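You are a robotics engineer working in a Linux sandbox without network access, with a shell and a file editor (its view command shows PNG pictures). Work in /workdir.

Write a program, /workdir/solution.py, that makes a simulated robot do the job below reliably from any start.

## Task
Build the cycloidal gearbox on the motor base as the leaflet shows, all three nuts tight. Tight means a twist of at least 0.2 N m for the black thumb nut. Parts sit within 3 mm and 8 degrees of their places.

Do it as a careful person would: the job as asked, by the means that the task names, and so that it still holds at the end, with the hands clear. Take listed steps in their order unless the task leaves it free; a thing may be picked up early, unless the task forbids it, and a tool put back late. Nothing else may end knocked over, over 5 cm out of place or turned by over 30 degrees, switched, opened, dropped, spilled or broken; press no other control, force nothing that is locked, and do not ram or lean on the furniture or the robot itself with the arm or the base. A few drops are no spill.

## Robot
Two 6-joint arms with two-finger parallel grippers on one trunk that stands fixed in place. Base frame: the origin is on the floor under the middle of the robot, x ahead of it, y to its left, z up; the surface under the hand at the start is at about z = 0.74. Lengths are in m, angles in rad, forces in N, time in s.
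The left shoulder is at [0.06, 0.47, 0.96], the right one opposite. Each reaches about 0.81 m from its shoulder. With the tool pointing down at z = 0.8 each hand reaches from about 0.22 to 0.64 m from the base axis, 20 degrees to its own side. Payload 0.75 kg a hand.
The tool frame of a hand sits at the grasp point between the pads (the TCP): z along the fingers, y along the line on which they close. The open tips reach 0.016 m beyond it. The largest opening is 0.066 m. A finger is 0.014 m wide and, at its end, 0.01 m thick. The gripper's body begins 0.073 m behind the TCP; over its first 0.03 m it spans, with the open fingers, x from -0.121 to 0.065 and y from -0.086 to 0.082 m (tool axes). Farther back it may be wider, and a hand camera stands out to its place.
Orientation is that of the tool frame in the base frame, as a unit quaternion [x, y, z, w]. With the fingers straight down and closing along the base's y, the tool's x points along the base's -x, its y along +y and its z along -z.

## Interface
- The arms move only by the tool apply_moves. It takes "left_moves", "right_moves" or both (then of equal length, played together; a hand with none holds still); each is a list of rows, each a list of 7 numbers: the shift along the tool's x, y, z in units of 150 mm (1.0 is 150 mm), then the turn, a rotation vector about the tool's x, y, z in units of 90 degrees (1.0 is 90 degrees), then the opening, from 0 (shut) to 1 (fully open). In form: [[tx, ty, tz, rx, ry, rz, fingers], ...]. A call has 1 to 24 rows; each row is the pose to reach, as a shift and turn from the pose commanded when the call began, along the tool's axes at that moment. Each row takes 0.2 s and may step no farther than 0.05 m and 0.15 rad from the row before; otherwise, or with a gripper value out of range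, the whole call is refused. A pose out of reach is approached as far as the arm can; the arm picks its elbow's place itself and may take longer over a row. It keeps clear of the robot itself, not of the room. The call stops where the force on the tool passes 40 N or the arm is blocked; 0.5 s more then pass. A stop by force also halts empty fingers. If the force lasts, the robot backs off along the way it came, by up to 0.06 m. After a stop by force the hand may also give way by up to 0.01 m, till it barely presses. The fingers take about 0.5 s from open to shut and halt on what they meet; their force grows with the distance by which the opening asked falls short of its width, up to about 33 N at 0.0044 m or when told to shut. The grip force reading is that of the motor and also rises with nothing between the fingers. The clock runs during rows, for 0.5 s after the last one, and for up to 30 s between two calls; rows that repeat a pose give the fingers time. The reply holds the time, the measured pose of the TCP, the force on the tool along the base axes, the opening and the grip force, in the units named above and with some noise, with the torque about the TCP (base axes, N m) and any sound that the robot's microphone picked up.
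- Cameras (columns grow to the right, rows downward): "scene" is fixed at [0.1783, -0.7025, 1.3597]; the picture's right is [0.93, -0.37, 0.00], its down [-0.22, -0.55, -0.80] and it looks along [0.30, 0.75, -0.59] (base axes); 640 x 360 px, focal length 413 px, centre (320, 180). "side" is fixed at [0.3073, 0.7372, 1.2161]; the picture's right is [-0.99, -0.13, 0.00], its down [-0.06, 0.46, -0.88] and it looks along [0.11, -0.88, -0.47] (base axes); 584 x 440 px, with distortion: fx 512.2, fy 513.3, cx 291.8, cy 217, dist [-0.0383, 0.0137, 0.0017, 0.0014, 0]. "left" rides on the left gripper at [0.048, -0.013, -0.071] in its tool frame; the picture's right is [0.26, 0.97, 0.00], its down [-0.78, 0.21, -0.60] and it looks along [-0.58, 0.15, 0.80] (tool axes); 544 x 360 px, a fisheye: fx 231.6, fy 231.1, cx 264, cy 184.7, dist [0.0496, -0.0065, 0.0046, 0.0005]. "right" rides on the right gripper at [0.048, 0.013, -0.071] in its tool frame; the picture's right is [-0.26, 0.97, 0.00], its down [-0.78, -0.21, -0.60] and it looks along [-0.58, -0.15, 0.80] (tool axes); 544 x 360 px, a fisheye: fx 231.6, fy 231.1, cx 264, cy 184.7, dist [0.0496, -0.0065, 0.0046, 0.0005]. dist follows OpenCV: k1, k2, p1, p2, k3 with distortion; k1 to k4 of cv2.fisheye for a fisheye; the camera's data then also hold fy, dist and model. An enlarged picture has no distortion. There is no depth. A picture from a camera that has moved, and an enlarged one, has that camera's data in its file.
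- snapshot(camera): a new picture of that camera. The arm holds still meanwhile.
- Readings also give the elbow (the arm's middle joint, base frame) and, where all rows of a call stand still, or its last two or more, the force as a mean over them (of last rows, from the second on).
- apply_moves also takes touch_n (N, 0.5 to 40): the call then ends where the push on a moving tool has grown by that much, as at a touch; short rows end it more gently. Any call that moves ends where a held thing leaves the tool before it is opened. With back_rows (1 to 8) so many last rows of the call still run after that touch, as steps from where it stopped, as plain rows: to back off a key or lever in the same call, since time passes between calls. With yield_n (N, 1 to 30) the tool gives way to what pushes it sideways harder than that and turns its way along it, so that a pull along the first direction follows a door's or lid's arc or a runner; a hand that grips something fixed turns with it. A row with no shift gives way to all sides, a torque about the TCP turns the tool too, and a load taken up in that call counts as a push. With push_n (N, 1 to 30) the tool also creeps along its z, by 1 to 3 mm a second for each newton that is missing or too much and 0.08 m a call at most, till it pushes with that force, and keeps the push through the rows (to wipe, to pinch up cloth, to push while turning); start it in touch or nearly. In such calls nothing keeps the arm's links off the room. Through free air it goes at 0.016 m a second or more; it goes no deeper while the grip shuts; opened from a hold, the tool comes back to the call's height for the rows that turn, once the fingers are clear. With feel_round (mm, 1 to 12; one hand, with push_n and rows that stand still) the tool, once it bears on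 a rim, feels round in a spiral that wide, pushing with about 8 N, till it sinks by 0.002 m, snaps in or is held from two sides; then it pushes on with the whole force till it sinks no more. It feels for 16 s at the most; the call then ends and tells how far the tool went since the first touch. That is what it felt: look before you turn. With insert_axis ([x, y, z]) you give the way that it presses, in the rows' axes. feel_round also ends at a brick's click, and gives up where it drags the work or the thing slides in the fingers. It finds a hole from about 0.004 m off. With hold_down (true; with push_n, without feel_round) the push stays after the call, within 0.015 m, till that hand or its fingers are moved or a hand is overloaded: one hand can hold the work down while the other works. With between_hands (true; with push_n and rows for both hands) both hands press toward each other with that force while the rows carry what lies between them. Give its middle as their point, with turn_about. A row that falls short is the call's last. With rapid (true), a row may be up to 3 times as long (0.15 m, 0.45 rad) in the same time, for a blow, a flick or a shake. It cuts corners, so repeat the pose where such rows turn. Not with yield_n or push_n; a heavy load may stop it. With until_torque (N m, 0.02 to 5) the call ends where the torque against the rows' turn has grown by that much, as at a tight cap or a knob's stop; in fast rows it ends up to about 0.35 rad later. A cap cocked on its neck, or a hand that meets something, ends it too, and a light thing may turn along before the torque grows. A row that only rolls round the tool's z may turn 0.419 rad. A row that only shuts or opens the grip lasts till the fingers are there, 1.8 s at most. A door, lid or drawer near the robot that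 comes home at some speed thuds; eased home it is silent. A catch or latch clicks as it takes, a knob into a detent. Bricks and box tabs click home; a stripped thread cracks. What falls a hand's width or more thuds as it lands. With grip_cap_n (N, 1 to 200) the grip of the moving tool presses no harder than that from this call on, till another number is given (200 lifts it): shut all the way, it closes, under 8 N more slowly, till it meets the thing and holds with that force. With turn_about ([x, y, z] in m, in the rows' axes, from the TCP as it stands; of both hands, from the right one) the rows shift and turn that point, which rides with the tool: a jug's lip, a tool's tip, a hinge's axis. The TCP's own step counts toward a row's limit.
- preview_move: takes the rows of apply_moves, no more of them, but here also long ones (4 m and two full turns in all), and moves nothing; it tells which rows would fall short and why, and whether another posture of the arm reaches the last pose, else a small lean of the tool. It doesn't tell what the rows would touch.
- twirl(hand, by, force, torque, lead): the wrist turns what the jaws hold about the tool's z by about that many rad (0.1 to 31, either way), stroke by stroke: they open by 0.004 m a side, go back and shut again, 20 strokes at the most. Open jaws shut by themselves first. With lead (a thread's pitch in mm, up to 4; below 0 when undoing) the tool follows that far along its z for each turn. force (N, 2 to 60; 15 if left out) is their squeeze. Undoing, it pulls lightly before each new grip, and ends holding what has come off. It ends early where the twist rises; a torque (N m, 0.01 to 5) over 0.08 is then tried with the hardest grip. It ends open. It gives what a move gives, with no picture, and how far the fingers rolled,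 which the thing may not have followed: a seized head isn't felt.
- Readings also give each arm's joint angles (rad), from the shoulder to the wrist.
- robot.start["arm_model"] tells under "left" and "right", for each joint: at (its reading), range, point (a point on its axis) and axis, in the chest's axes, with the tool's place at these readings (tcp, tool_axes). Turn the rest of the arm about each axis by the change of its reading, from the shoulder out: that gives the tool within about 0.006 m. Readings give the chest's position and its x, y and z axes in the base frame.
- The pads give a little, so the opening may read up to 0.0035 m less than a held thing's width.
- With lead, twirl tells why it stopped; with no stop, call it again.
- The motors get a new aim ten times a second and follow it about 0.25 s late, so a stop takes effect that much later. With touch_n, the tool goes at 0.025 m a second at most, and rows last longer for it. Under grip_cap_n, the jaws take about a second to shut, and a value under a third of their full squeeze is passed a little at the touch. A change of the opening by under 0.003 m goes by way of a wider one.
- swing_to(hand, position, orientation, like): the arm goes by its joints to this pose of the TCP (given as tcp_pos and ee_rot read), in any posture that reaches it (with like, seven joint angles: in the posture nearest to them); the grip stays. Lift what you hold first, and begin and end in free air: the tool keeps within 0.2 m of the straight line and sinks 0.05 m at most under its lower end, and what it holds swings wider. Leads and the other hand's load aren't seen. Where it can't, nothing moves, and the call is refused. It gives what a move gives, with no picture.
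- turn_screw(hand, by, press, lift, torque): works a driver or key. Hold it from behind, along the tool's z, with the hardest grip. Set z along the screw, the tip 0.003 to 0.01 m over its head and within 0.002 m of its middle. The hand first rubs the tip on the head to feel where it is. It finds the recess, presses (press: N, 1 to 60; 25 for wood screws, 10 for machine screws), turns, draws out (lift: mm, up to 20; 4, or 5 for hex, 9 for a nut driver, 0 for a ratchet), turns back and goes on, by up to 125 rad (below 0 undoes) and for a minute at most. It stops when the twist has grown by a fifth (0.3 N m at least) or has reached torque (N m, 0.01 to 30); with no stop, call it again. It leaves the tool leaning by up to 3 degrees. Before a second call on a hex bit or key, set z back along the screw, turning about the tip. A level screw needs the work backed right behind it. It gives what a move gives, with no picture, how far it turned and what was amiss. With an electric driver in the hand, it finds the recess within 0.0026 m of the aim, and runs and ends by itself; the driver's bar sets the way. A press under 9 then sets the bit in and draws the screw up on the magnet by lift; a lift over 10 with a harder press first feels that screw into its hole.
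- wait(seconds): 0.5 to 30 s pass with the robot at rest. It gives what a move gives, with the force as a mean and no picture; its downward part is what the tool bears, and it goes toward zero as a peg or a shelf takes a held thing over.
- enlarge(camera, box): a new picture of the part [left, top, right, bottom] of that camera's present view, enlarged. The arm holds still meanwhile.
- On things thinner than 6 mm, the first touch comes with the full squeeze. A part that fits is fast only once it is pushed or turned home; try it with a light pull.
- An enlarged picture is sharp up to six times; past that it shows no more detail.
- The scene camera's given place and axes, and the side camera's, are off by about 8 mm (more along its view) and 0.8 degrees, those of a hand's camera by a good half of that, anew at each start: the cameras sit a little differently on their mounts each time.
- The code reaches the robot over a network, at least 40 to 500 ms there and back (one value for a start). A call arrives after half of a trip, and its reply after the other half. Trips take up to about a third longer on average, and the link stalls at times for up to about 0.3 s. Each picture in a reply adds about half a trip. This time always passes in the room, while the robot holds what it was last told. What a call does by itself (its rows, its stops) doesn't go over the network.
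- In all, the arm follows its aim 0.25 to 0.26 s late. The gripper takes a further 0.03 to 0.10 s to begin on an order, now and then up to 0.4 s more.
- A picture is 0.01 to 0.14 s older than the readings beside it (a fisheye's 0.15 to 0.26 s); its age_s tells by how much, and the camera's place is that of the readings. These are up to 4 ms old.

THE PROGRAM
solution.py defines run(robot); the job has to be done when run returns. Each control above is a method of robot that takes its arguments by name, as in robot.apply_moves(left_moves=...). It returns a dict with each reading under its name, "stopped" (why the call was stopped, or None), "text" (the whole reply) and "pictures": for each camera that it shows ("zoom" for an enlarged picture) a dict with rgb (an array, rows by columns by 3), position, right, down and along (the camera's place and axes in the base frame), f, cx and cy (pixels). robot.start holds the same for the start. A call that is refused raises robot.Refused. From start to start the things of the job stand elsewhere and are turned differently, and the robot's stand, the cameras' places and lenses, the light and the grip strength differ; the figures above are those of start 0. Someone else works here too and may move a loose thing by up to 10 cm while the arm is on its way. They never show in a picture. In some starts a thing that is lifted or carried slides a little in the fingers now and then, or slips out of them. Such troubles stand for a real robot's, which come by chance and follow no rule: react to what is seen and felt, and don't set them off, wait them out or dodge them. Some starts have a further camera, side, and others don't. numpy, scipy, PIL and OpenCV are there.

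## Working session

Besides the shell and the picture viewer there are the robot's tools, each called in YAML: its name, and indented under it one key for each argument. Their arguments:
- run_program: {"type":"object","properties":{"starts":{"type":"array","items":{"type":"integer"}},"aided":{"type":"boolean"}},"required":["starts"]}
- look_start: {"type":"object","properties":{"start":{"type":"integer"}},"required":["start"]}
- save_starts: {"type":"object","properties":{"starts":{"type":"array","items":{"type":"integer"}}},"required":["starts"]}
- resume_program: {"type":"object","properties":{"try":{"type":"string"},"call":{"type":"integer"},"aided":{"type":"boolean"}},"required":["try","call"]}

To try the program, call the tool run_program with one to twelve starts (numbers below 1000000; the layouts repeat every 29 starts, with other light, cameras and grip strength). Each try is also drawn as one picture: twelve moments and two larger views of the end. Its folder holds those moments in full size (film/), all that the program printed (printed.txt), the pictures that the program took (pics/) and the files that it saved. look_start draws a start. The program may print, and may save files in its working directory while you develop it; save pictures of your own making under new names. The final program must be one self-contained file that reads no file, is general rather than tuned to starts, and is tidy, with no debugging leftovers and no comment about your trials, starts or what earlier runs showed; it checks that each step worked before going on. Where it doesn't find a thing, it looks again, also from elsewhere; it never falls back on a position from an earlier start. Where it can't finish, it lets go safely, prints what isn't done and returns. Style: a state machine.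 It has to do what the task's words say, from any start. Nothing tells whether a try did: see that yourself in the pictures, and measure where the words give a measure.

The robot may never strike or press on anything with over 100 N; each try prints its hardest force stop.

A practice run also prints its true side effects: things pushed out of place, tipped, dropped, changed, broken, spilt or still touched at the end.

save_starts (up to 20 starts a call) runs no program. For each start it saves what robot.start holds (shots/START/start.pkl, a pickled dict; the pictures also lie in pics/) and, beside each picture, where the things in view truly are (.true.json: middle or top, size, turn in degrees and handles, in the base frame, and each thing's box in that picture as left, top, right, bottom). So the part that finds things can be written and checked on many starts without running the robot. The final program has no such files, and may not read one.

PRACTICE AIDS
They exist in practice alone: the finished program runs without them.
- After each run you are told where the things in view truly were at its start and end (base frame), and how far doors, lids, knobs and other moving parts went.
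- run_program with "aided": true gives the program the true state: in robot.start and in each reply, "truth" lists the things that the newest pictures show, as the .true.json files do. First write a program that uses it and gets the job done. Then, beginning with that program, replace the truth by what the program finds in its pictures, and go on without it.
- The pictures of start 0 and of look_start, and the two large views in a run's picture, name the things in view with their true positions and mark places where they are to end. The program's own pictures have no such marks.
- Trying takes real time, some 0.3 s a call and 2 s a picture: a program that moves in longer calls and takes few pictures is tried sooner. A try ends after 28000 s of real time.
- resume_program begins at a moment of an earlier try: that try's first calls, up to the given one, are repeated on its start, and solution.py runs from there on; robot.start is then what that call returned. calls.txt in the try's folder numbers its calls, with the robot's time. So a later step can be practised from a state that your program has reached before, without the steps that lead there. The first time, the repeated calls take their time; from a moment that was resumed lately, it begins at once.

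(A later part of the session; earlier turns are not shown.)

```bash
cd /workdir && cat src/g_job.py
```

```text
# ---------------------------------------------------------------- the job

# Camera places for the left arm, mirrored for the right: to find the base, and from the base to learn the arm's errors.
FIRST_EYES = np.array([[0.2, 0.05, 1.1], [0.26, 0.16, 1.12], [0.24, -0.06, 1.08]])
ROUND_EYES = np.array([[-0.21, 0.19, 0.27], [-0.03, 0.3, 0.27], [0.11, 0.2, 0.26], [-0.13, -0.03, 0.2], [-0.06, 0.13, 0.17]])
# From the middle of the station, with the hand's heading and tilt: to look over the table.
TABLE_EYES = [([-0.11, 0.1, 0.28], 0.0, -0.12), ([0.03, 0.13, 0.28], 0.3, -0.05),
              ([0.08, 0.33, 0.28], -1.4, 0.0), ([-0.04, 0.33, 0.28], -1.7, 0.0)]
SURE, LIKELY = 0.6, 0.45
SETBACKS_PER_PART = 8
STROKE, SHORT_STROKE, NUT_OPENING = 5.2, 1.1, 0.035
# Readings of the twist on a nut in N m: it bears on the cover, it is tight where the fingers slip, it is surely tight.
BEARING, TIGHT, SURELY_TIGHT = 0.14, 0.24, 0.29


class Job:
    """The state machine. Each state is a method that returns the next one."""

    def __init__(self, robot):
        self.robot = robot
        self.arms = [Arm(robot, name) for name in ("right", "left")]
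        self.steps = leaflet_steps()
        self.gearbox = base_shape()
        self.base = self.seen = self.station = self.holder = None
        self.views, self.loose, self.built, self.refuted = [], [], [], []
        self.thing = self.seat = self.route = self.grip = self.held = self.goal = self.nut_height = None
        self.setbacks = self.surveys = 0

    def run(self, state=None):
        state = state or self.prepare
        while state:
            try:
                state = state()
            except (Trouble, self.robot.Refused) as trouble:
                print("Setback:", trouble)
                self.setbacks += 1
                state = self.recover if self.setbacks <= SETBACKS_PER_PART else self.give_up

    # States: getting to know the station.

    def prepare(self):
        """Learns where the base is and how each arm errs."""
        for arm in self.arms:
            self.arm = arm
            arm.swing(arm.rest_pose())
            arm.parked = True
        for arm in self.arms:
            self.use(arm)
            self.calibrate_arm(arm)
            self.overlook(arm, self.base.p)
        self.station = self.base.p
        return self.take_stock

    def survey(self):
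        """Finds the base again and looks over the table anew, each time from a little elsewhere."""
        self.surveys += 1
        self.views = []
        for arm in sorted(self.arms, key=lambda other: other is not self.arm):
            self.use(arm)
            arm.opening = 1.0
            for eye in ROUND_EYES[[0, 2]]:
                arm.travel(arm.gaze(self.base.p + eye * [1, arm.side, 1], self.base.p))
                self.views.append((arm, arm.photograph()))
                if len(self.views) == 1:
                    self.relocate_base(self.views[0][1])
            self.overlook(arm, self.station + np.r_[polar(0.025, 2.4 * self.surveys), 0])
        return self.take_stock

    def take_stock(self):
        """Finds the parts that are still needed in the wide views."""
        top = TableTop([arm.register(view) for arm, view in self.views], self.station, placed(BASE_DRUMS, self.base))
        self.views, self.holder = [], top.wood()
        self.loose = [thing for thing in self.loose if thing.pose.p[2] > TABLE + PLATE / 2]
        for kind in KINDS:
            wanted = sum(seat.kind is kind for step in self.steps for seat in step) - len(self.things(kind))
            if wanted > 0:
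                self.loose += top.find(kind, wanted, self.room().points, self.refuted, 0.9 - 0.04 * self.setbacks)
        return self.choose

    # States: fetching a part.

    def choose(self):
        """Pairs the parts of the leaflet's next step with their seats, and takes the easiest pair."""
        if not self.steps:
            return self.finish
        seats = self.steps[0]
        kind = seats[0].kind
        things = self.things(kind)
        if not things:
            raise Trouble("no %s is found" % kind.name)
        starts = [self.stance(thing) for thing in things]
        routes = [Route(self.arms, self.room(), kind, self.base @ seat.pose) for seat in seats]
        costs = np.array([[min((start.costs + route.seat.prospects()).min(), 6) + 0.01 * min(start.costs.min(), 99)
                           for route in routes] for start in starts])
        row, column = min(zip(*linear_sum_assignment(costs)), key=lambda pair: costs[pair])
        self.thing, self.seat, self.route = things[row], seats[column], routes[column]
        arm, self.grip = self.route.choose_grip(starts[row])
        self.use(arm)
        return self.approach

    def approach(self):
        """Looks at the part from just above. What that shows may call for another grip, and so another look."""
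        for _ in range(3):
            self.arm.opening = (self.thing.kind.grip_width + OPEN_BY) / SPAN
            self.arm.travel(self.over_thing(max(0.02, 0.062 - self.thing.kind.height)))
            self.examine(0.015)
            arm, self.grip = self.route.choose_grip(self.stance(self.thing), self.arm)
            if arm is self.arm and length(self.over_thing(0).minus(arm.tool)[3:]) < 0.2:
                return self.take
            self.use(arm)
        raise Trouble("the %s looks different from each side" % self.thing.kind.name)

    def take(self):
        arm, thing = self.arm, self.thing
        arm.go((self.over_thing(0.007), 0.05))
        self.examine(0.005)
        miss = arm.go((self.over_thing(0.005), 0.02), (thing.pose @ self.grip, 0.03))
        if length(miss[:3]) > 0.005:
            raise Trouble("the fingers do not get round the %s" % thing.kind.name)
        arm.set_width(0)
        self.loose.remove(thing)
        self.held = arm.tool.inverse() @ thing.pose
        arm.lift(0.04)
        return self.bring

    def bring(self):
        """Sees how the part lies in the fingers, and carries it to where that grip serves best."""
        self.check_hold()
        stance, spin = self.route.choose_goal(self.arm, self.held.inverse())
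        if not stance.is_seat:
            self.goal = stance.pose @ spin
            self.arm.travel(self.holding(self.goal, 0.06))
            return self.set_down
        self.goal = self.seat.pose @ spin
        self.arm.travel(self.holding(self.base @ self.goal, max(0.066, self.seat.entry + 0.015) - self.goal.p[2]))
        return self.insert

    def set_down(self):
        self.check_hold()
        self.arm.go((self.holding(self.goal, 0.006), 0.05), (self.holding(self.goal, -0.003), 0.015))
        self.loose.append(Thing(self.thing.kind, self.goal))
        self.let_go()
        return self.choose if self.route.seat in self.route.ends else self.survey

    # States: building a part in.

    def insert(self):
        """Lines the part up with its seat by sight, and lowers it in short stages as long as it follows."""
        arm, name = self.arm, self.thing.kind.name
        height = self.seat.entry - self.goal.p[2]
        arm.go((self.holding(self.sight()[1] @ self.goal, height + 0.004), 0.03))
        seat = self.sight()[1] @ self.goal
        arm.go((self.holding(seat, height + 0.002), 0.01))
        for stage in np.linspace(height + 0.002, -0.003, int((height + 0.005) / 0.008) + 2)[1:]:
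            if arm.go((self.holding(seat, stage), 0.015))[2] > 0.005:
                break
        seat = self.sight()[1] @ self.goal
        short = (seat.inverse() @ arm.tool @ self.held).p[2]
        if short > 0.002:
            raise Trouble("the %s stops %.0f mm short of its seat" % (name, short / MM))
        self.let_go()
        return self.inspect

    def inspect(self):
        kind = self.thing.kind
        fit, height = self.measure(self.goal)
        if height > self.goal.p[2] + 0.002:
            self.loose.append(Thing(kind, fit.pose))
            raise Trouble("the %s does not stay down on its seat" % kind.name)
        if kind is NUT:
            self.nut_height = height
            return self.screw
        return self.complete(self.goal)

    def screw(self):
        """Runs the nut down with long strokes of the wrist, stopping short of the cover."""
        tool = self.approach_nut()
        arm, before = self.arm, self.nut_height
        turns = (before - NUT_HOME) / NUT_PITCH
        if turns < 0.55:
            self.goal = tool
            return self.tighten
        angle = 2 * np.pi * (0.9 * turns - 0.15)
        count = int(angle / STROKE) + 1
        arm.go((tool.shifted(UP * 0.02), 0.02), (tool, 0.03))
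        for stroke in range(count):
            arm.roll(-angle / count * (1 if stroke else 0.5))
            self.grip_nut(12)
            arm.roll(angle / count)
            bears = arm.twist() > BEARING
            arm.set_width(NUT_OPENING)
            if bears:
                break
        arm.roll(-angle / count / 2)
        arm.lift(0.025)
        self.nut_height = self.measure(self.nut_pose())[1]
        if before - self.nut_height < 0.2 * (before - NUT_HOME) and not bears:
            raise Trouble("the nut does not run down its stud")
        if not bears:
            return self.screw
        self.goal = self.approach_nut()
        return self.tighten

    def tighten(self):
        """Turns the nut about its own axis in short strokes with the hardest grip, reading the twist at each step."""
        arm, tool = self.arm, self.goal
        centre = tool(UP * NUT_DEPTH)
        arm.go((tool.shifted(UP * 0.02), 0.02), (tool, 0.03))
        for _ in range(7):
            angle, twists = -SHORT_STROKE / 2, [0.0]
            arm.go((turned_about(tool, centre, -angle), 0.1))
            self.grip_nut(200)
            while angle < SHORT_STROKE / 2 and twists[-1] < SURELY_TIGHT:
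                angle += 0.11 if max(twists) > BEARING else 0.28
                arm.go((turned_about(tool, centre, -angle).shifted(-UP * 0.002), 0.08))
                twists.append(arm.twist())
            arm.set_width(NUT_OPENING)
            if twists[-1] >= SURELY_TIGHT or sum(twist > TIGHT for twist in twists) >= 4:
                break
        else:
            raise Trouble("the nut does not get tight")
        arm.go((tool, 0.1), (tool.shifted(UP * 0.025), 0.05))
        self.nut_height = self.measure(self.nut_pose())[1]
        if self.nut_height > NUT_HOME + 0.001:
            raise Trouble("the nut is stuck above the cover")
        return self.complete(self.nut_pose())

    def complete(self, pose):
        self.built.append(Thing(self.seat.kind, pose))
        self.gearbox.include(self.seat.kind.shape, pose)
        self.steps[0].remove(self.seat)
        self.steps = [step for step in self.steps if step]
        self.setbacks, self.nut_height = 0, None
        return self.choose

    # States: setbacks and the end.

    def recover(self):
        """Gets the hand clear and picks the job up where it stands."""
        self.back_off()
        if self.station is None:
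            return self.prepare
        if self.held:
            if self.setbacks % 3 == 0:
                self.route.avoid_seat()
            return self.bring
        return self.survey if self.nut_height is None else self.screw

    def give_up(self):
        for action in (self.back_off, self.put_aside, self.back_off, *(arm.park for arm in self.arms)):
            try:
                action()
            except (Trouble, self.robot.Refused) as trouble:
                print("While stopping:", trouble)
        print("Not done:", ", ".join("%d x %s" % (len(step), step[0].kind.name) for step in self.steps) or "clearing the hands")

    def finish(self):
        for arm in self.arms:
            self.arm = arm
            arm.park()
        print("The gearbox is built and its three nuts are tight.")

    # Looking.

    def calibrate_arm(self, arm):
        """Finds the base and sights it, and the fingers, from all round."""
        mirror = np.array([1, arm.side, 1])
        for eye in FIRST_EYES:
            arm.travel(arm.gaze(eye * mirror, self.base.p if self.base else [0.45, -0.03, 0.8], 0.15), 1.0)
            if not arm.sighted("fingers"):
                self.learn(*find_fingers(arm), "fingers")
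            self.views.append((arm, arm.photograph()))
            ring = find_ring(self.views[-1][1])
            view = arm.photograph((ring.p, 0.075))
            self.learn(view, fit_base(view, ring), "base")
            if arm.sighted("base"):
                break
        else:
            raise Trouble("the motor base is not found")
        for eye in ROUND_EYES:
            arm.travel(arm.gaze(self.base.p + eye * mirror, self.base.p))
            if arm.sighted("fingers") < 2:
                self.learn(*find_fingers(arm), "fingers")
            self.views.append((arm, arm.photograph()))
            view = arm.photograph((self.base.p, 0.085))
            self.learn(view, fit_roughly_known(view, BASE, [self.base], 0.04), "base")
        if arm.sighted("base") < 4 or not arm.sighted("fingers"):
            raise Trouble("the %s camera does not see well enough" % arm.name)

    def learn(self, view, fit, landmark):
        if fit.score > SURE and fit.count > (200 if landmark == "base" else 60):
            self.arm.note(view, fit, landmark)
            if landmark == "base":
                self.base = calibrate(self.arms, self.base or fit.pose)
            else:
                calibrate([self.arm], self.base or Pose())

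    def overlook(self, arm, middle):
        for eye, heading, tilt in TABLE_EYES:
            arm.travel(arm.eye_at(middle + np.multiply(eye, [1, arm.side, 1]), leaning(heading * arm.side, tilt)))
            self.views.append((arm, arm.photograph()))

    def relocate_base(self, wide_view):
        fit = fit_roughly_known(self.arm.photograph((self.base.p, 0.085)), self.gearbox, [self.base], 0.012)
        if fit.score < SURE:
            guess = scan(self.gearbox, [wide_view], [self.base], grid(0.13, 0.004), 0.003)[0]
            turns = [guess @ Pose(R=rot_z(angle)) for angle in np.arange(0, 2 * np.pi, 0.06)]
            moved = fit_roughly_known(self.arm.photograph((guess.p, 0.085)), self.gearbox, turns, 0.009)
            fit = moved if moved.score > fit.score + 0.05 else fit
        if fit.score < LIKELY:
            raise Trouble("the motor base is not found")
        self.base = standing(fit.pose.p, fit.pose.yaw)

    def examine(self, reach):
        thing = self.thing
        fit = fit_resting(self.arm.photograph(thing.ball(reach)), thing, reach, placed(self.gearbox.solids, self.base))
        if fit.score < 0.5:
            self.loose.remove(thing)
            self.refuted.append(Thing(thing.kind, thing.pose))
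            raise Trouble("the %s is not where it was seen" % thing.kind.name)
        thing.pose = Pose(fit.pose.p, rot_z(fit.pose.yaw))

    def check_hold(self, view=None):
        """Makes sure that the part is still in the fingers, and measures how it lies there."""
        arm, kind = self.arm, self.thing.kind
        if not arm.grips(kind.grip_width):
            raise Trouble("the %s is not in the fingers" % kind.name)
        view = view or arm.photograph(Thing(kind, arm.tool @ self.held).ball(0.01))
        fit = fit_gripped(view, kind, arm.tool, self.held, placed(self.gearbox.solids, self.base))
        if fit.score < LIKELY:
            raise Trouble("the %s is not seen in the fingers" % kind.name)
        self.held = arm.tool.inverse() @ fit.pose

    def sight(self):
        """One picture of the gearbox and of what the hand holds. Returns it with the base's pose in it."""
        arm, balls, solids = self.arm, [(self.base.p + UP * 0.01, 0.062)], []
        if self.held:
            balls.append(Thing(self.thing.kind, arm.tool @ self.held).ball(0.0))
        view = arm.photograph(*balls)
        if self.held:
            self.check_hold(view)
            solids = placed(self.thing.kind.shape.solids + np.array([0, 0, 0.0015, 0, 0]), arm.tool @ self.held)
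        fit = Fit(self.gearbox, [view], self.base, [0.004] * 3 + [0.015] * 3, (2.5, 2, 1.5, 1, 0.6, 0.3, 0.2), solids)
        if fit.score < LIKELY:
            raise Trouble("the base is not where it was seen")
        self.base = standing(fit.pose.p, fit.pose.yaw)
        return view, fit.pose

    def measure(self, seat):
        """Fits the part on its seat. Returns the fit and the part's height over the base."""
        view, self.seen = self.sight()
        fit = fit_seated(view, self.seat.kind, self.seen @ seat, placed(self.gearbox.solids, self.seen))
        if fit.score < LIKELY:
            self.nut_height = None
            raise Trouble("the %s is not on its seat" % self.seat.kind.name)
        return fit, self.seen.inverse()(fit.pose.p)[2]

    # Helpers.

    def things(self, kind):
        return [thing for thing in self.loose if thing.kind is kind]

    def room(self, without=None):
        on_base = np.concatenate([rings(BASE_DRUMS), *(thing.points() for thing in self.built)])
        loose = [thing.points() for thing in self.loose if thing is not without]
        return Room(self.station, np.concatenate([self.base(on_base), self.holder, *loose]))

    def stance(self, thing):
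        return Stance(self.arms, self.room(without=thing), thing.kind, thing.pose)

    def use(self, arm):
        """Only one arm is over the table at a time."""
        if arm is not self.arm:
            self.arm.park()
        self.arm = arm

    def over_thing(self, clearance):
        """The gripping pose, raised till the fingertips are so far over the part."""
        tool = self.thing.pose @ self.grip
        return tool.shifted(UP * (self.thing.points()[:, 2].max() + clearance - tool(TIP * MM)[2]))

    def holding(self, pose, height):
        """The tool's pose that holds the part so far over a pose."""
        return pose @ Pose(UP * height) @ self.held.inverse()

    def let_go(self):
        kind, self.held = self.thing.kind, None
        self.arm.set_width(kind.grip_width + RELEASE_BY)
        self.arm.lift(kind.height - kind.grip_height + 0.025)

    def nut_pose(self):
        return Pose([*self.seat.pose.p[:2], self.nut_height])

    def approach_nut(self):
        """Goes over the nut on its stud and measures it. Returns the tool's pose for turning it."""
        arm, tool = screwing_pose(self.arms, (self.base @ self.nut_pose())(UP * NUT_HEAD))
        self.use(arm)
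        arm.opening = NUT_OPENING / SPAN
        arm.travel(tool.shifted(UP * 0.025))
        self.nut_height = self.measure(self.nut_pose())[1]
        return tool.shifted((self.seen @ self.nut_pose())(UP * NUT_HEAD) - tool(UP * NUT_DEPTH))

    def grip_nut(self, force):
        self.arm.set_width(0, force)
        if not self.arm.grips(NUT.grip_width):
            raise Trouble("the fingers do not close on the nut")

    def back_off(self):
        """Lets go of anything but a part that is being carried, and raises the hand."""
        arm = self.arm
        arm.read(self.robot.wait(seconds=0.5))
        if self.held and not arm.grips(self.thing.kind.grip_width):
            self.held = None
        if not self.held and arm.opening == 0:
            arm.set_width(arm.width + 0.008)
        arm.withdraw()

    def put_aside(self):
        if self.held:
            self.route.avoid_seat()
            stance, spin = self.route.choose_goal(self.arm, self.held.inverse())
            self.arm.travel(self.holding(stance.pose @ spin, 0.06))
            self.arm.go((self.holding(stance.pose @ spin, -0.002), 0.03))
            self.let_go()


def run(robot):
    Job(robot).run()
```

```bash
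cd /workdir && cat src/d_arm.py
```

```text
# ---------------------------------------------------------------- one arm

class Trouble(Exception):
    """A step did not go as it should."""


class Arm:
    """One arm: its readings, a model of their errors, and moves that allow for joint friction."""

    LOW = np.array([-3.0, -1.75, 0.32, -2.9, 0.1, -2.98])
    HIGH = np.array([3.0, 1.215, 2.9, 2.9, 2.15, 2.98])
    MARGIN = np.array([0.14, 0.025, 0.14, 0.14, 0.1, 0.14])
    # The root's shift and turn, joint offsets, sag under gravity, the camera's shift and turn.
    ERROR_SPREAD = np.r_[[0.003] * 3, 0.004, 0.004, 0.03, 0.02, 0.02, [0.05] * 3,
                         0.001, 0.002, 0.005, 0.005, [0.006] * 3, [0.008] * 3]
    # How far the command leads a joint whose angle grows or shrinks, and the part that grows with its load.
    LEAD = np.array([[2, -1, 0, 3, 2, 3], [-2, -14, 0, -3, -5, -3]]) / 1000
    LEAD_BY_LOAD = np.array([[0, -0.5, 0, 0, 0, 0], [0, -3.5, -3.0, 0, 0, 0]]) / 1000
    CRUISE = 0.94

    def __init__(self, robot, name):
        self.robot, self.name, self.side = robot, name, SIDES[name]
        self.signs = np.array([-self.side, 1, 1, -self.side, 1, -self.side])
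        self.shoulder = np.add(robot.start["chest position"], robot.start["arm_model"][name]["point"][1])
        self.lens = robot.start["pictures"][name]
        self.errors = np.zeros(len(self.ERROR_SPREAD))
        self.sightings = []
        self.opening = 1.0
        self.parked = False
        self.read(robot.start)
        self.aim = self.q.copy()

    # Readings and their errors.

    def read(self, reply):
        """Takes the joint angles from a reply, refined by the more exact reading of the tool's pose."""
        q = np.array(reply[self.name + "_joint angles"])[[0, 1, 3, 4, 5, 6]] * self.signs
        tool = Pose(reply[self.name + "_tcp_pos"], Rotation.from_quat(reply[self.name + "_ee_rot"]).as_matrix())
        weights = np.repeat([6.0, 0.75], 3)
        slopes = jacobian(self.shoulder, q) * weights[:, None]
        gap = tool.minus(chain(self.shoulder, q)[0]) * weights
        self.q = q + np.linalg.solve(slopes.T @ slopes + np.eye(6), slopes.T @ gap)
        self.width = reply[self.name + "_width"]
        self.torque = np.array(reply[self.name + "_ft_torque"])
        if reply.get("stopped"):
            raise Trouble(reply["stopped"])

    def grips(self, width):
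        return abs(self.width + 0.001 - width) < 0.0035

    def twist(self):
        """The twist that resists a clockwise turn of what the hand grips, by the lesser of two readings."""
        axis = self.tool.R[:, 2]
        return min(self.torque[2], self.torque @ axis / axis[2])

    def offsets(self, q, errors):
        return np.r_[0, errors[6:11]] + np.r_[0, errors[11:15], 0] * gravity_torques(q)

    def root(self, errors):
        return Pose(self.shoulder).nudged(errors[:6])

    def tool_at(self, q, errors=None):
        errors = self.errors if errors is None else errors
        return self.root(errors) @ chain(np.zeros(3), q + self.offsets(q, errors))[0]

    def mount(self, errors=None):
        return camera_mount(self.side).nudged((self.errors if errors is None else errors)[15:])

    @property
    def tool(self):
        return self.tool_at(self.q)

    def joints_for(self, tool):
        """The readings at which the tool truly has this pose, or None where the arm cannot take it."""
        q = solve_joints(np.zeros(3), self.root(self.errors).inverse() @ tool)
        if q is None:
            return None
        q = wrap(q - self.offsets(q, self.errors))
        return q if (q > self.LOW).all() and (q < self.HIGH).all() else None

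    def strain(self, tool):
        """How awkward a pose is: without end near a joint's limit or a stretched elbow."""
        q = self.joints_for(tool)
        if q is None or (q < self.LOW + self.MARGIN).any() or (q > self.HIGH - self.MARGIN).any():
            return np.inf
        excess = np.array([q[1] - 1.05, 0.95 - q[2], abs(q[3]), 0.6 - q[4], abs(q[5])])
        return np.maximum(excess, 0) ** 2 @ [30, 3, 0.3, 4, 0.03]

    def heading(self, point):
        return np.arctan2(*(point - self.shoulder)[1::-1])

    def within_reach(self, tool):
        """The joints for this pose, drawn toward the shoulder as far as need be."""
        inward = -np.r_[polar(1, self.heading(tool.p)), 0]
        for distance in np.arange(0, 0.4, 0.003):
            q = self.joints_for(tool.shifted(inward * distance))
            if q is not None:
                return q
        raise Trouble("the %s arm cannot take a pose" % self.name)

    def note(self, view, fit, landmark):
        """Keeps a sighting of the base, or of the fingers, for the calibration."""
        axes = np.kron(np.eye(2), view.pose.R)
        floor = np.diag(np.repeat([2e-4, 1e-3], 3) ** 2)
        spread = np.linalg.inv(axes.T @ fit.information @ axes + np.eye(6)) + floor
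        weights = np.linalg.cholesky(np.linalg.inv(spread)).T
        self.sightings.append((view.q, landmark, view.pose.inverse() @ fit.pose, weights))

    def sighted(self, landmark):
        return sum(sighting[1] == landmark for sighting in self.sightings)

    def misfits(self, errors, base):
        """How far each sighting is from what these errors imply, in its own spreads."""
        camera = self.mount(errors).inverse()
        rows = [errors / self.ERROR_SPREAD]
        for q, landmark, seen, weights in self.sightings:
            thing = self.tool_at(q, errors).inverse() @ base if landmark == "base" else Pose()
            rows.append(weights @ (camera @ thing).minus(seen))
        return np.concatenate(rows)

    # Pictures.

    def photograph(self, *balls):
        """An enlargement that holds these (centre, radius) balls, or with none the camera's whole view."""
        reply = (self.robot.enlarge(camera=self.name, box=self.frame(balls)) if balls
                 else self.robot.snapshot(camera=self.name))
        picture, = reply["pictures"].values()
        view = View(picture, Pose())
        view.q, view.width = self.q, self.width
        view.turn = turn_of((chain(self.shoulder, self.q)[0] @ camera_mount(self.side)).R.T @ picture_pose(picture).R)
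        return self.register(view)

    def register(self, view):
        """Gives a view the pose that the error model now implies, and masks the fingers in it."""
        tool = self.tool_at(view.q)
        view.pose = tool @ self.mount() @ Pose(R=turn(view.turn if length(view.turn) > 0.01 else np.zeros(3)))
        view.covered[:] = 0
        for hull in finger_hulls(view.width):
            view.cover(tool(hull))
        return view

    def frame(self, balls):
        lens = View(self.lens, self.tool @ self.mount())
        points = np.concatenate([centre + radius * np.r_[lens.pose.R.T, -lens.pose.R.T] for centre, radius in balls])
        pixels = np.clip(lens.project(points), 0, lens.size)
        low, high = pixels.min(0), pixels.max(0)
        half = min(max((high - low).max() / 2 + 3, 35), 150)
        middle = np.clip((low + high) / 2, half, lens.size - half)
        return [int(v) for v in np.r_[middle - half, middle + half]]

    def gaze(self, eye, target, lower=0.0):
        """The tool pose that has the camera at eye and the target just over the gap between the fingertips."""
        ray, gap = np.subtract(target, eye), UP * 0.03 - self.mount().p
        tilt = np.arctan2(length(ray[:2]), -ray[2]) - np.arctan2(-gap[0], gap[2]) + lower
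        level = leaning(0, tilt) @ gap
        return self.eye_at(eye, leaning(np.arctan2(ray[1], ray[0]) - np.arctan2(level[1], max(level[0], 0.04)), tilt))

    def eye_at(self, eye, axes):
        return Pose(eye - axes @ self.mount().p, axes)

    # Commands.

    def play(self, steps, openings, **options):
        """Sends poses, given from the commanded one, as the rows of one call."""
        rows = [[*(step[:3] / 0.15), *(step[3:] / (np.pi / 2)), opening] for step, opening in zip(steps, openings)]
        self.parked, self.opening = False, openings[-1]
        self.read(self.robot.apply_moves(**{self.name + "_moves": np.array(rows).tolist()}, **options))

    def send(self, aims):
        """Plays joint commands, with rows in between where a step would be too long."""
        aims = np.concatenate([self.divide(last, aim) for last, aim in zip([self.aim, *aims], aims)])
        for batch in np.array_split(aims, -(-len(aims) // 22)):
            start = chain(self.shoulder, self.aim)[0].inverse()
            steps = [(start @ chain(self.shoulder, aim)[0]).minus(Pose()) for aim in batch]
            self.play(steps, [self.opening] * len(steps))
            self.aim = batch[-1]

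    def divide(self, start, end):
        """The fewest even steps between two joint commands of which none is too long for a row."""
        for count in itertools.count(1):
            aims = np.linspace(start, end, count + 1)
            tools = [chain(self.shoulder, aim)[0] for aim in aims]
            steps = np.array([after.minus(before) for before, after in zip(tools, tools[1:])])
            if length(steps[:, :3]).max() < 0.047 and length(steps[:, 3:]).max() < 0.143:
                return aims[1:]

    def swing(self, tool):
        """Goes through free air by the joints. This also makes the command known."""
        q = self.within_reach(tool)
        read = chain(self.shoulder, q)[0]
        self.read(self.robot.swing_to(hand=self.name, position=read.p.tolist(),
                                      orientation=Rotation.from_matrix(read.R).as_quat().tolist(),
                                      like=np.insert(q * self.signs, 2, 0.0).tolist()))
        self.aim = q

    def set_width(self, width, force=200):
        self.play([np.zeros(6)], [min(width / SPAN, 1.0)], grip_cap_n=force)

    def roll(self, angle):
        """Turns the last joint alone."""
        count = int(abs(angle) / 0.41) + 1
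        self.play([np.r_[0, 0, 0, 0, 0, angle * (k + 1) / count] for k in range(count)], [self.opening] * count)
        self.aim = self.aim + np.eye(6)[5] * angle

    # Moves.

    def follow(self, path):
        """Moves through joint readings, each command leading its joint by the friction."""
        path = np.array([self.q, *path])
        ways, anchor, aims = np.full(6, -1), self.q, []
        for k, q in enumerate(path):
            toward = path[max(k, 1)]
            moving = abs(toward - anchor) > 4e-4
            ways, anchor = np.where(moving, toward < anchor, ways), np.where(moving, toward, anchor)
            leads = self.LEAD + self.LEAD_BY_LOAD * gravity_torques(q)
            aims.append(q + np.where(ways < 0, self.aim - self.q, leads[ways, range(6)]))
        self.send(aims + aims[-1:])

    def line(self, start, goal, speed):
        """Joint readings along the straight way between two tool poses, at so many m/s."""
        way = goal.minus(start)
        count = int(max(length(way[:3]), length(way[3:]) * 0.15) / (0.2 * speed)) + 1
        return [self.within_reach(start.nudged(way * (k + 1) / count)) for k in range(count)]

    def go(self, *legs):
        """Moves straight through (pose, speed) legs and returns by how much the last pose was missed."""
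        path, start = [], self.tool
        for goal, speed in legs:
            path, start = path + self.line(start, goal, speed), goal
        self.follow(path)
        return self.tool.minus(start)

    def lift(self, height):
        self.go((self.tool.shifted(UP * height), 0.06))

    def travel(self, goal, height=CRUISE):
        """Goes up to a height, across by the joints, and down to a tool pose."""
        def raised(pose):
            return pose.shifted(UP * max(0.0, height - pose.p[2]))

        for _ in range(2):
            path = self.line(self.tool, raised(self.tool), 0.12)
            end = self.within_reach(raised(goal))
            count = int(max(abs(end - path[-1]) / [0.07, 0.07, 0.08, 0.12, 0.12, 0.13])) + 2
            path += [self.within_reach(raised(self.tool_at(q))) for q in np.linspace(path[-1], end, count)[1:]]
            path += self.line(self.tool_at(path[-1]), goal, 0.1)
            self.follow(path)
            miss = self.tool.minus(self.tool_at(path[-1]))
            if length(miss[:3]) < 0.009 and length(miss[3:]) < 0.05:
                return
            self.withdraw()
        raise Trouble("the %s arm does not arrive" % self.name)

    def withdraw(self):
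        """Rises straight up without relying on the command, which is unknown after a stop, and resets it."""
        count = max(1, int((self.CRUISE + 0.02 - self.tool.p[2]) / 0.015))
        self.play([np.r_[UP @ self.tool.R * 0.015 * (k + 1), 0, 0, 0] for k in range(count)], [self.opening] * count)
        self.swing(self.tool.shifted(UP * 0.02))

    def rest_pose(self):
        return Pose([0.26, 0.42 * self.side, 1.06], leaning(-0.2 * self.side, 0))

    def park(self):
        if not self.parked:
            self.travel(self.rest_pose(), 1.0)
            self.parked = True


def calibrate(arms, base):
    """Fits the arms' error models and the base's pose to all sightings. Returns that pose."""
    def misfits(x):
        return np.concatenate([arm.misfits(errors, standing(x[:2], x[2]))
                               for arm, errors in zip(arms, np.split(x[3:], len(arms)))])

    x = np.concatenate([base.p[:2], [base.yaw]] + [arm.errors for arm in arms])
    x = least_squares(misfits, x, x_scale=0.01, max_nfev=15).x
    for arm, errors in zip(arms, np.split(x[3:], len(arms))):
        arm.errors = errors
    return standing(x[:2], x[2])
```

```bash
cd /workdir && cat src/b_vision.py src/c_shapes.py
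```

```text
# ---------------------------------------------------------------- pictures

def picture_pose(picture):
    u, _, v = np.linalg.svd(np.array([picture["right"], picture["down"], picture["along"]], float).T)
    return Pose(picture["position"], u @ v)


class View:
    """A picture with its lens and the pose that it was taken from."""

    def __init__(self, picture, pose):
        self.pose = pose
        self.rgb = np.ascontiguousarray(picture["rgb"])
        self.size = np.array(self.rgb.shape[1::-1])
        self.focal = np.array([picture["f"], picture.get("fy") or picture["f"]])
        self.centre = np.array([picture["cx"], picture["cy"]]) - 0.5
        self.fisheye = picture.get("model") == "fisheye"
        self.dist = picture.get("dist")
        self.covered = np.zeros(self.rgb.shape[:2], np.uint8)
        self.blurs = {}

    def tones(self, blur=0.8):
        """The logarithm of the colours, in which an edge is as strong in shade as in light."""
        if blur not in self.blurs:
            self.blurs[blur] = cv2.GaussianBlur(np.log(self.rgb.astype(np.float32) + 12), (0, 0), blur)
        return self.blurs[blur]

    def project(self, points):
        c = (np.asarray(points) - self.pose.p) @ self.pose.R
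        if self.fisheye:
            off = np.maximum(np.hypot(c[..., 0], c[..., 1]), 1e-9)
            angle = np.arctan2(off, c[..., 2])
            bent = angle * np.polyval(np.r_[self.dist[::-1], 1], angle * angle)
            return self.centre + self.focal * c[..., :2] * (bent / off)[..., None]
        return self.centre + self.focal * c[..., :2] / np.maximum(c[..., 2:], 1e-4)

    def scale(self, point):
        """Pixels to the metre at a point."""
        return self.focal[0] / length(point - self.pose.p)

    def sample(self, image, pixels):
        flat = np.clip(pixels, -9, 9999).astype(np.float32).reshape(-1, 2)
        padded = np.resize(flat, (-(-len(flat) // 512), 512, 2))
        values = cv2.remap(image, padded, None, cv2.INTER_LINEAR, borderMode=cv2.BORDER_REPLICATE)
        return values.reshape(-1, *image.shape[2:])[:len(flat)].reshape(pixels.shape[:-1] + image.shape[2:])

    def shows(self, pixels):
        inside = ((pixels > 3) & (pixels < self.size - 4)).all(-1)
        if self.fisheye:
            inside &= length(pixels - self.centre) < 1.13 * self.focal[0]
        return inside & (self.sample(self.covered, pixels) == 0)

    def cover(self, points, margin=3):
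        """Marks the outline of these points as hiding what lies behind it."""
        ahead = (points - self.pose.p) @ self.pose.R[:, 2] > 0.005
        if ahead.sum() > 2:
            hull = cv2.convexHull(np.clip(self.project(points[ahead]), -9999, 9999).astype(np.int32))
            cv2.fillConvexPoly(self.covered, hull, 255)
            cv2.polylines(self.covered, [hull], True, 255, 2 * margin)


# ---------------------------------------------------------------- shapes made of edges

def hidden(points, eye, solids):
    """Which points an upright cylinder (x, y, radius, foot, top) hides from the eye."""
    if not len(solids):
        return np.zeros(len(points), bool)
    solids = np.asarray(solids)[:, None]
    ray = eye - points
    rise = np.where(abs(ray[:, 2]) < 1e-9, 1e-9, ray[:, 2])
    a, b = (np.clip((solids[..., k] - points[:, 2]) / rise, 0, 1) for k in (3, 4))
    low, high = np.minimum(a, b), np.maximum(a, b)
    gap = solids[..., :2] - points[:, :2]
    nearest = np.clip((gap * ray[:, :2]).sum(-1) / ((ray[:, :2] ** 2).sum(-1) + 1e-12), low, high)
    return ((high > low + 1e-6) & (length(gap - nearest[..., None] * ray[:, :2]) < solids[..., 2])).any(0)


def placed(cylinders, pose):
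    """Upright cylinders, moved to a pose."""
    return [np.r_[pose([x, y, 0])[:2], radius, pose.p[2] + foot, pose.p[2] + top] for x, y, radius, foot, top in cylinders]


class Shape:
    """The creases and round walls of a thing. It is described in mm and kept in m."""

    def __init__(self, spacing=1.2):
        self.spacing = spacing
        self.creases = np.zeros((0, 4, 3))
        self.walls = []
        self.solids = []

    def add(self, points, tangents, face, other_face):
        rows = np.stack(np.broadcast_arrays(points * MM, tangents, face, other_face), 1)
        self.creases = np.concatenate([self.creases, rows])
        return self

    def turned(self, profile, at=(0, 0), arc=(0, 2 * np.pi)):
        """A lathe profile of (radius, height), up the outside and inward. Its ends are no edges."""
        profile = np.array(profile, float)
        steps = np.diff(profile, axis=0)
        normals = steps[:, ::-1] * [1, -1] / length(steps)[:, None]
        for k, (radius, z) in enumerate(profile[1:-1]):
            count = max(10, int((arc[1] - arc[0]) * radius / self.spacing))
            out = np.c_[polar(1, arc[0] + (np.arange(count) + 0.5) * (arc[1] - arc[0]) / count), np.zeros(count)]
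            self.add(out * radius + [*at, z], np.cross(UP, out), *(out * n[0] + UP * n[1] for n in normals[k:k + 2]))
        for (r0, z0), (r1, z1) in zip(profile, profile[1:]):
            if r0 == r1 and z1 > z0:
                self.walls.append(np.array([*at, r0, z0, z1]) * MM)
                self.solid(at, r0, z0, z1)
        return self

    def solid(self, at, radius, foot, top):
        self.solids.append(np.array([*at, radius - 0.3, foot + 0.2, top - 0.2]) * MM)
        return self

    def line(self, a, b, face, other_face):
        a, b = np.array(a, float), np.array(b, float)
        count = max(1, int(length(b - a) / self.spacing))
        share = (np.arange(count)[:, None] + 0.5) / count
        return self.add(a + share * (b - a), (b - a) / length(b - a), face, other_face)

    def prism(self, outline, foot, top, upright_edges=False):
        """An anticlockwise outline, drawn up from foot to top."""
        ahead = np.roll(outline, -1, 0)
        faces = np.cross(np.c_[ahead - outline, np.zeros(len(outline))], UP)
        faces /= length(faces)[:, None]
        for k, (a, b) in enumerate(zip(outline, ahead)):
            self.line([*a, foot], [*b, foot], faces[k], -UP).line([*a, top], [*b, top], faces[k], UP)
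            if upright_edges:
                self.line([*a, foot + 1], [*a, top - 1], faces[k], faces[k - 1])
        return self

    def include(self, other, pose):
        """Takes in another shape that stands upright at a pose."""
        creases = other.creases @ pose.R.T
        creases[:, 0] += pose.p
        self.creases = np.concatenate([self.creases, creases])
        self.walls += placed(other.walls, pose)
        self.solids += placed(other.solids, pose)
        return self

    def edges(self, eye):
        """Points on the edges seen from the eye, their tangents, and a number for each."""
        points, tangents = self.creases[:, 0], self.creases[:, 1]
        ray = eye - points
        seen = (self.creases[:, 2:] * ray[:, None]).sum(-1).max(1) > 0.08 * length(ray)
        for x, y, radius, foot, top in self.walls:
            toward = eye[:2] - [x, y]
            count = max(1, int((top - foot) / MM / self.spacing))
            heights = foot + (np.arange(count) + 0.5) / count * (top - foot)
            for sign in (1, -1):
                angle = np.arctan2(toward[1], toward[0]) + sign * np.arccos(min(radius / length(toward), 1))
                points = np.r_[points, np.c_[np.tile([x, y] + polar(radius, angle), (count, 1)), heights]]
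                tangents = np.r_[tangents, np.tile(UP, (count, 1))]
                seen = np.r_[seen, np.full(count, length(toward) > 1.5 * radius)]
        numbers = np.nonzero(seen)[0]
        numbers = numbers[~hidden(points[numbers], eye, self.solids)]
        return points[numbers], tangents[numbers], numbers


# ---------------------------------------------------------------- fitting shapes to pictures

def outline_in(view, shape, pose, solids=()):
    """Where the shape's visible edges fall in a view: points, pixels, normals and numbers."""
    points, tangents, numbers = shape.edges(pose.inverse()(view.pose.p))
    points = pose(points)
    pixels = view.project(points)
    along = view.project(points + 1e-4 * tangents @ pose.R.T) - pixels
    normals = along[:, ::-1] * [-1, 1] / np.maximum(length(along), 1e-9)[:, None]
    keep = ~hidden(points, view.pose.p, solids)
    if len(points):
        keep &= view.shows(pixels)
    return points[keep], pixels[keep], normals[keep], numbers[keep]


def edges_across(view, pixels, normals, reach, count=5):
    """The strongest edges along each normal: their distances in pixels and their weights."""
    steps = np.arange(-reach - 1, reach + 1.01, 0.5)
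    lanes = np.array([-1.5, 0, 1.5])[:, None, None, None] * (normals[:, ::-1] * [-1, 1])[:, None]
    profile = view.sample(view.tones(), pixels[:, None] + steps[:, None] * normals[:, None] + lanes).mean(0)
    slope = np.sqrt(((profile[:, 2:] - profile[:, :-2]) ** 2).mean(-1))
    before, here, after = slope[:, :-2], slope[:, 1:-1], slope[:, 2:]
    places = steps[2:-2] + 0.25 * np.clip((before - after) / np.minimum(before - 2 * here + after, -1e-9), -1, 1)
    peaks = here * ((here >= before) & (here > after))
    best = np.argsort(-peaks, 1)[:, :count]
    peaks = np.take_along_axis(peaks, best, 1)
    weights = peaks ** 3 / (peaks ** 3 + 0.015 ** 3) * np.sqrt(np.minimum(peaks / 0.08, 1))
    return np.take_along_axis(places, best, 1), weights


class Fit:
    """A shape's pose refined on the edges in some views, from a guess with known spreads.

    score is the share of the visible edges that were found, information what they tell of the pose."""

    def __init__(self, shape, views, guess, spread, widths=(1.5, 0.8, 0.4, 0.2), solids=()):
        self.pose, self.score, self.count, self.information = guess, 0.0, 0, np.zeros((6, 6))
        prior = np.diag(1 / np.square(spread)) if np.ndim(spread) == 1 else spread
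        for width in widths:
            rows = [row for view in views for row in self.measure(view, shape, width * MM, solids)]
            if not rows:
                return
            slopes, places, weights, sigmas = (np.concatenate(column) for column in zip(*rows))
            drift, step = self.pose.minus(guess), np.zeros(6)
            for _ in range(12):
                belief = weights * np.exp(-0.5 * ((places - (slopes @ step)[:, None]) / sigmas[:, None]) ** 2)
                belief /= belief.sum(1, keepdims=True) + 0.1
                scaled = slopes / (2 * sigmas[:, None]) ** 2
                self.information = (scaled * belief.sum(1)[:, None]).T @ slopes
                step = np.linalg.solve(self.information + prior, scaled.T @ (belief * places).sum(1) - prior @ drift)
            self.pose = self.pose.nudged(step)
            self.score, self.count = belief.sum(1).mean(), len(belief)

    def measure(self, view, shape, width, solids):
        points, pixels, normals, _ = outline_in(view, shape, self.pose, solids)
        if len(points) >= 4:
            sigma = max(0.6, width * view.scale(self.pose.p))
            places, weights = edges_across(view, pixels, normals, int(3 * sigma) + 2)
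            shifts = np.stack([((view.project(points + 1e-5 * axis) - pixels) * normals).sum(1) / 1e-5
                               for axis in np.eye(3)], 1)
            yield np.c_[shifts, np.cross(points - self.pose.p, shifts)], places, weights, np.full(len(points), sigma)


def edge_votes(view, shape, pose, shifts, width, solids=(), most=150):
    """For each shift of the pose: the sum of edge strength under the shape's edges, and their count."""
    points, _, normals, _ = outline_in(view, shape, pose, solids)
    if len(points) < 4:
        return np.zeros(len(shifts)), np.zeros(len(shifts))
    pick = np.unique(np.linspace(0, len(points) - 1, most).astype(int))
    blur = round(float(np.clip(width * view.scale(pose.p), 0.8, 6)) * 2) / 2
    pixels = view.project(points[pick] + shifts[:, None])
    across = normals[pick] * blur
    tones = view.tones(blur)
    rise = view.sample(tones, pixels + across) - view.sample(tones, pixels - across)
    run = view.sample(tones, pixels + across[:, ::-1] * [-1, 1]) - view.sample(tones, pixels - across[:, ::-1] * [-1, 1])
    rise, run = (rise ** 2).mean(-1), (run ** 2).mean(-1)
    shown = view.shows(pixels)
    return ((rise - run) / (rise + run + 0.04 ** 2) * shown).sum(1), shown.sum(1)


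def grid(reach, step):
    """Level shifts that fill a disc."""
    line = np.arange(-int(reach / step), int(reach / step) + 1) * step
    shifts = np.stack(np.meshgrid(line, line, [0.0]), -1).reshape(-1, 3)
    return shifts[length(shifts) <= reach + 1e-9]


def scan(shape, views, poses, shifts, width, solids=()):
    """The best of the poses under each of the shifts, and its score."""
    best = (-1.0, poses[0])
    for pose in poses:
        votes, counts = np.sum([edge_votes(view, shape, pose, shifts, width, solids) for view in views], 0)
        scores = votes / (np.maximum(counts, 0.7 * counts.max()) + 5)
        if scores.max() > best[0]:
            best = (scores.max(), pose.shifted(shifts[scores.argmax()]))
    return best[1], best[0]


# ---------------------------------------------------------------- the gearbox (mm)

PLATE = 0.064
HOLES = polar(33.0, np.arange(7) * 2 * np.pi / 7 - np.pi / 2)
POSTS = polar(58.0, np.arange(3) * 2 * np.pi / 3)
LOBES = np.arange(6) * np.pi / 3
ECCENTRIC = 2.0
ALWAYS = np.array([1.0, 0.0, -1.0])


def base_shape():
    shape = Shape(2.0).turned([(0, -13.7), (68.2, -13.7), (68.2, -0.6), (67.6, 0), (0, 0)])
    shape.turned([(0, -63.6), (68, -63.6), (68, -63)])
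    for hole in HOLES:
        shape.turned([(8, 0), (6.35, 0), (5.15, -1.4), (5.15, -9)], hole)
    for post in POSTS:
        shape.prism(post + polar(5.9, LOBES), 0, 27.5, upright_edges=True).solid(post, 5.3, 0, 27.5)
        shape.turned([(2.9, 29), (2.9, 45)], post)
    return shape.turned([(4, 1), (4, 15)]).turned([(2.3, 18), (2.3, 29)])


def roller_shape():
    return Shape(0.8).turned([(3.75, 0), (4.97, 1.3), (4.97, 35.7), (3.75, 37), (0, 37)])


def cam_shape():
    """The flat of its bore faces +x, and the bore is shifted that way."""
    shape = Shape(0.6).turned([(8, 0), (8.9, 1), (8.9, 20.9), (7.9, 22), (0, 22)])
    corner = np.arccos(3.4 / 5.25)
    ends = polar(5.25, np.array([-corner, corner])) + [ECCENTRIC, 0]
    shape.turned([(7, 22), (5.25, 22), (0, 21)], (ECCENTRIC, 0), (corner, 2 * np.pi - corner))
    return shape.line([*ends[0], 22], [*ends[1], 22], UP, UP)


def disc_shape():
    """A lobe points along +x."""
    angles = np.arange(144) * np.pi / 72
    shape = Shape().prism(polar(27.4 + 1.96 * np.cos(6 * angles) - 0.24 * np.cos(12 * angles), angles), 0.7, 9.7)
    shape.solid((0, 0), 25, 0, 10).turned([(13, 10), (11.9, 10), (11.9, 21.8), (9.3, 21.8), (9.3, 15)])
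    for hole in polar(18.5, LOBES):
        shape.turned([(9, 9.7), (4.95, 9.7), (4.95, 5)], hole)
    return shape


def flange_shape():
    """A pin stands on +x."""
    shape = Shape().turned([(0, 20.7), (23, 20.7), (23, 24.7), (9.95, 25), (9.95, 54.5), (8.5, 56), (0, 56)])
    for pin in polar(18.5, LOBES):
        shape.turned([(1.5, 0), (2.5, 1), (2.5, 20.5)], pin)
    return shape


def cover_shape():
    """A corner points along +x. The plate is clear, so that its lower edges show all round."""
    outline = []
    for post in POSTS:
        heading = np.arctan2(post[1], post[0])
        outline += [*(post + polar(9.7, heading + np.linspace(-0.95, 0.95, 9))), polar(41.9, heading + np.pi / 3)]
    shape = Shape(1.5).prism(np.array(outline), 0, 6)
    shape.creases[:, 3] = UP
    for post in POSTS:
        shape.turned([(9, 6), (3.6, 6), (3.6, 2)], post).turned([(9, 0), (5.3, 0), (0, 0)], post)
    return shape.turned([(30, 6), (17.8, 6), (17.8, 19.6), (10.8, 20), (10.8, 6)])


def nut_shape():
    return Shape(0.8).turned([(0, 0.4), (7.4, 0.4), (7.4, 6.8), (12.8, 6.8), (12.8, 16.2), (3.3, 16.6), (3.3, 10)])


def rings(drums, spacing=0.007):
    """Points on the tops and sides of upright cylinders."""
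    points = []
    for x, y, radius, foot, top in drums:
        for r in np.arange(radius, 0, -0.012):
            count = int(2 * np.pi * r / spacing) + 4
            ring = [x, y] + polar(r, np.arange(count) * 2 * np.pi / count)
            heights = np.linspace(top, foot, int((top - foot) / spacing) + 2)[:5] if r == radius else [top]
            points += [np.c_[ring, np.full(count, z)] for z in heights]
    return np.concatenate(points)


class Kind:
    """A kind of part. Given in mm: its bulk as upright cylinders, and where the fingertips grip it.

    symmetry is how many of its turns look alike, 0 for a round part. tint is its tone less the table's, and
    clarity the least strength of its edges from afar."""

    def __init__(self, name, shape, drums, grip_radius, grip_height, symmetry, tint, clarity):
        self.name, self.shape, self.symmetry = name, shape, symmetry
        self.tint, self.clarity = np.array(tint), clarity
        self.points = rings(np.array(drums) * MM)
        self.radius, self.height = length(self.points[:, :2]).max(), self.points[:, 2].max()
        self.grip_width, self.grip_height = 2 * grip_radius * MM, grip_height * MM
        self.size = max(self.radius, self.height / 2)

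    def middle(self, pose):
        return pose(UP * self.height / 2)

    def spins(self, step):
        """Turns about its axis that show it in every way."""
        return [Pose(R=rot_z(angle)) for angle in np.arange(0, 2 * np.pi / (self.symmetry or 1000), step)]


BASE = base_shape()
BASE_DRUMS = np.array([(0, 0, 68, -PLATE / MM, 0), (0, 0, 4, 0, 31)]
                      + [(*post, radius, 0, top) for post in POSTS for radius, top in ((6, 28), (3, 47))]) * MM
COVER_DRUMS = ([(0, 0, 42, 0, 6), (0, 0, 18, 6, 20)]
               + [(*post * share, radius, 0, 6) for post in POSTS for share, radius in ((0.65, 22), (1, 10))])
CAM = Kind("cam", cam_shape(), [(0, 0, 9, 0, 22)], 9, 11, 1, (-0.35, -0.55, -1.2), 0.56)
ROLLER = Kind("roller", roller_shape(), [(0, 0, 5, 0, 37)], 5, 24, 0, (-0.33, -0.33, -0.33), 0.29)
DISC = Kind("disc", disc_shape(), [(0, 0, 29.3, 0, 10), (0, 0, 12, 10, 22)], 12, 13.5, 6, (-1.1, -0.5, -0.9), 0.48)
FLANGE = Kind("flange", flange_shape(), [(0, 0, 23, 0, 25), (0, 0, 10, 25, 56)], 10, 41, 6, (-0.55, -0.9, -0.2), 0.3)
COVER = Kind("cover", cover_shape(), COVER_DRUMS, 18, 10, 3, (-1.0, -1.0, -1.0), 0.32)
NUT = Kind("nut", nut_shape(), [(0, 0, 13, 0, 16.5)], 13, 8, 0, (-1.0, -1.0, -1.0), 0.6)
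KINDS = (COVER, DISC, FLANGE, CAM, NUT, ROLLER)


class Thing:
    """A part at a pose."""

    def __init__(self, kind, pose):
        self.kind, self.pose = kind, pose

    def points(self):
        return self.pose(self.kind.points)

    def ball(self, margin):
        return self.kind.middle(self.pose), self.kind.size + margin


class Seat:
    """Where a part belongs on the base. entry is the height in mm at which it first meets something."""

    def __init__(self, kind, place, height, entry, yaw=0.0):
        self.kind, self.entry = kind, entry * MM
        self.pose = Pose(np.r_[place, height] * MM, rot_z(yaw))


# In m: a tight nut's height over the base, its pitch, its head's middle, and how far beyond the TCP that is gripped.
NUT_HOME, NUT_PITCH, NUT_HEAD, NUT_DEPTH = 0.034, 0.001, 0.0115, 0.009


def leaflet_steps():
    """The seats in the leaflet's order. Within a step the order is free."""
    return [[Seat(CAM, (0, -ECCENTRIC), 0, 31, np.pi / 2)],
            [Seat(ROLLER, hole, -10, 0) for hole in HOLES],
            [Seat(DISC, (0, -ECCENTRIC), 0, 27)],
            [Seat(FLANGE, (0, 0), 2, 22)],
            [Seat(COVER, (0, 0), 28, 58)],
            [Seat(NUT, post, 40, 47) for post in POSTS]]


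def standing(place, yaw):
    """The pose of a base that stands on the table."""
    return Pose([place[0], place[1], TABLE + PLATE], rot_z(yaw))


# ---------------------------------------------------------------- the gripper (mm, tool axes)

TIP = np.array([2.0, 0.0, 16.0])
SPAN = 0.066


def finger_section(depth, width, side):
    """The corners of a finger's cross-section, so far behind its tip."""
    back, front = -2.5 - 0.334 * depth, 7.6 + 0.204 * depth
    inner, outer = width / MM / 2 + 0.09 * depth, width / MM / 2 + 1.7 + 0.428 * depth
    return np.array([[x, side * y, TIP[2] - depth] for x in (back, front) for y in (inner, outer)])


def fingers_shape(width):
    shape = Shape(1.0)
    for side in (1, -1):
        tip, root = finger_section(0, width, side), finger_section(30, width, side)
        for a, b in ((tip[0], tip[2]), (tip[0], root[0]), (tip[3], root[3])):
            shape.line(a, b, ALWAYS, ALWAYS)
    return shape


def finger_hulls(width):
    """Convex pieces, in m, that together hold both fingers."""
    for side in (1, -1):
        yield np.r_[finger_section(0, width, side), finger_section(50, width, side)] * MM
        inner, outer = side * (width / MM / 2 + 4), side * (width / MM / 2 + 25)
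        yield np.array([[x, y, z] for x, z in ((-20, -32), (19, -32), (31, -43), (31, -53), (21, -72), (-21, -72), (-28, -50))
                        for y in (inner, outer)]) * MM
```

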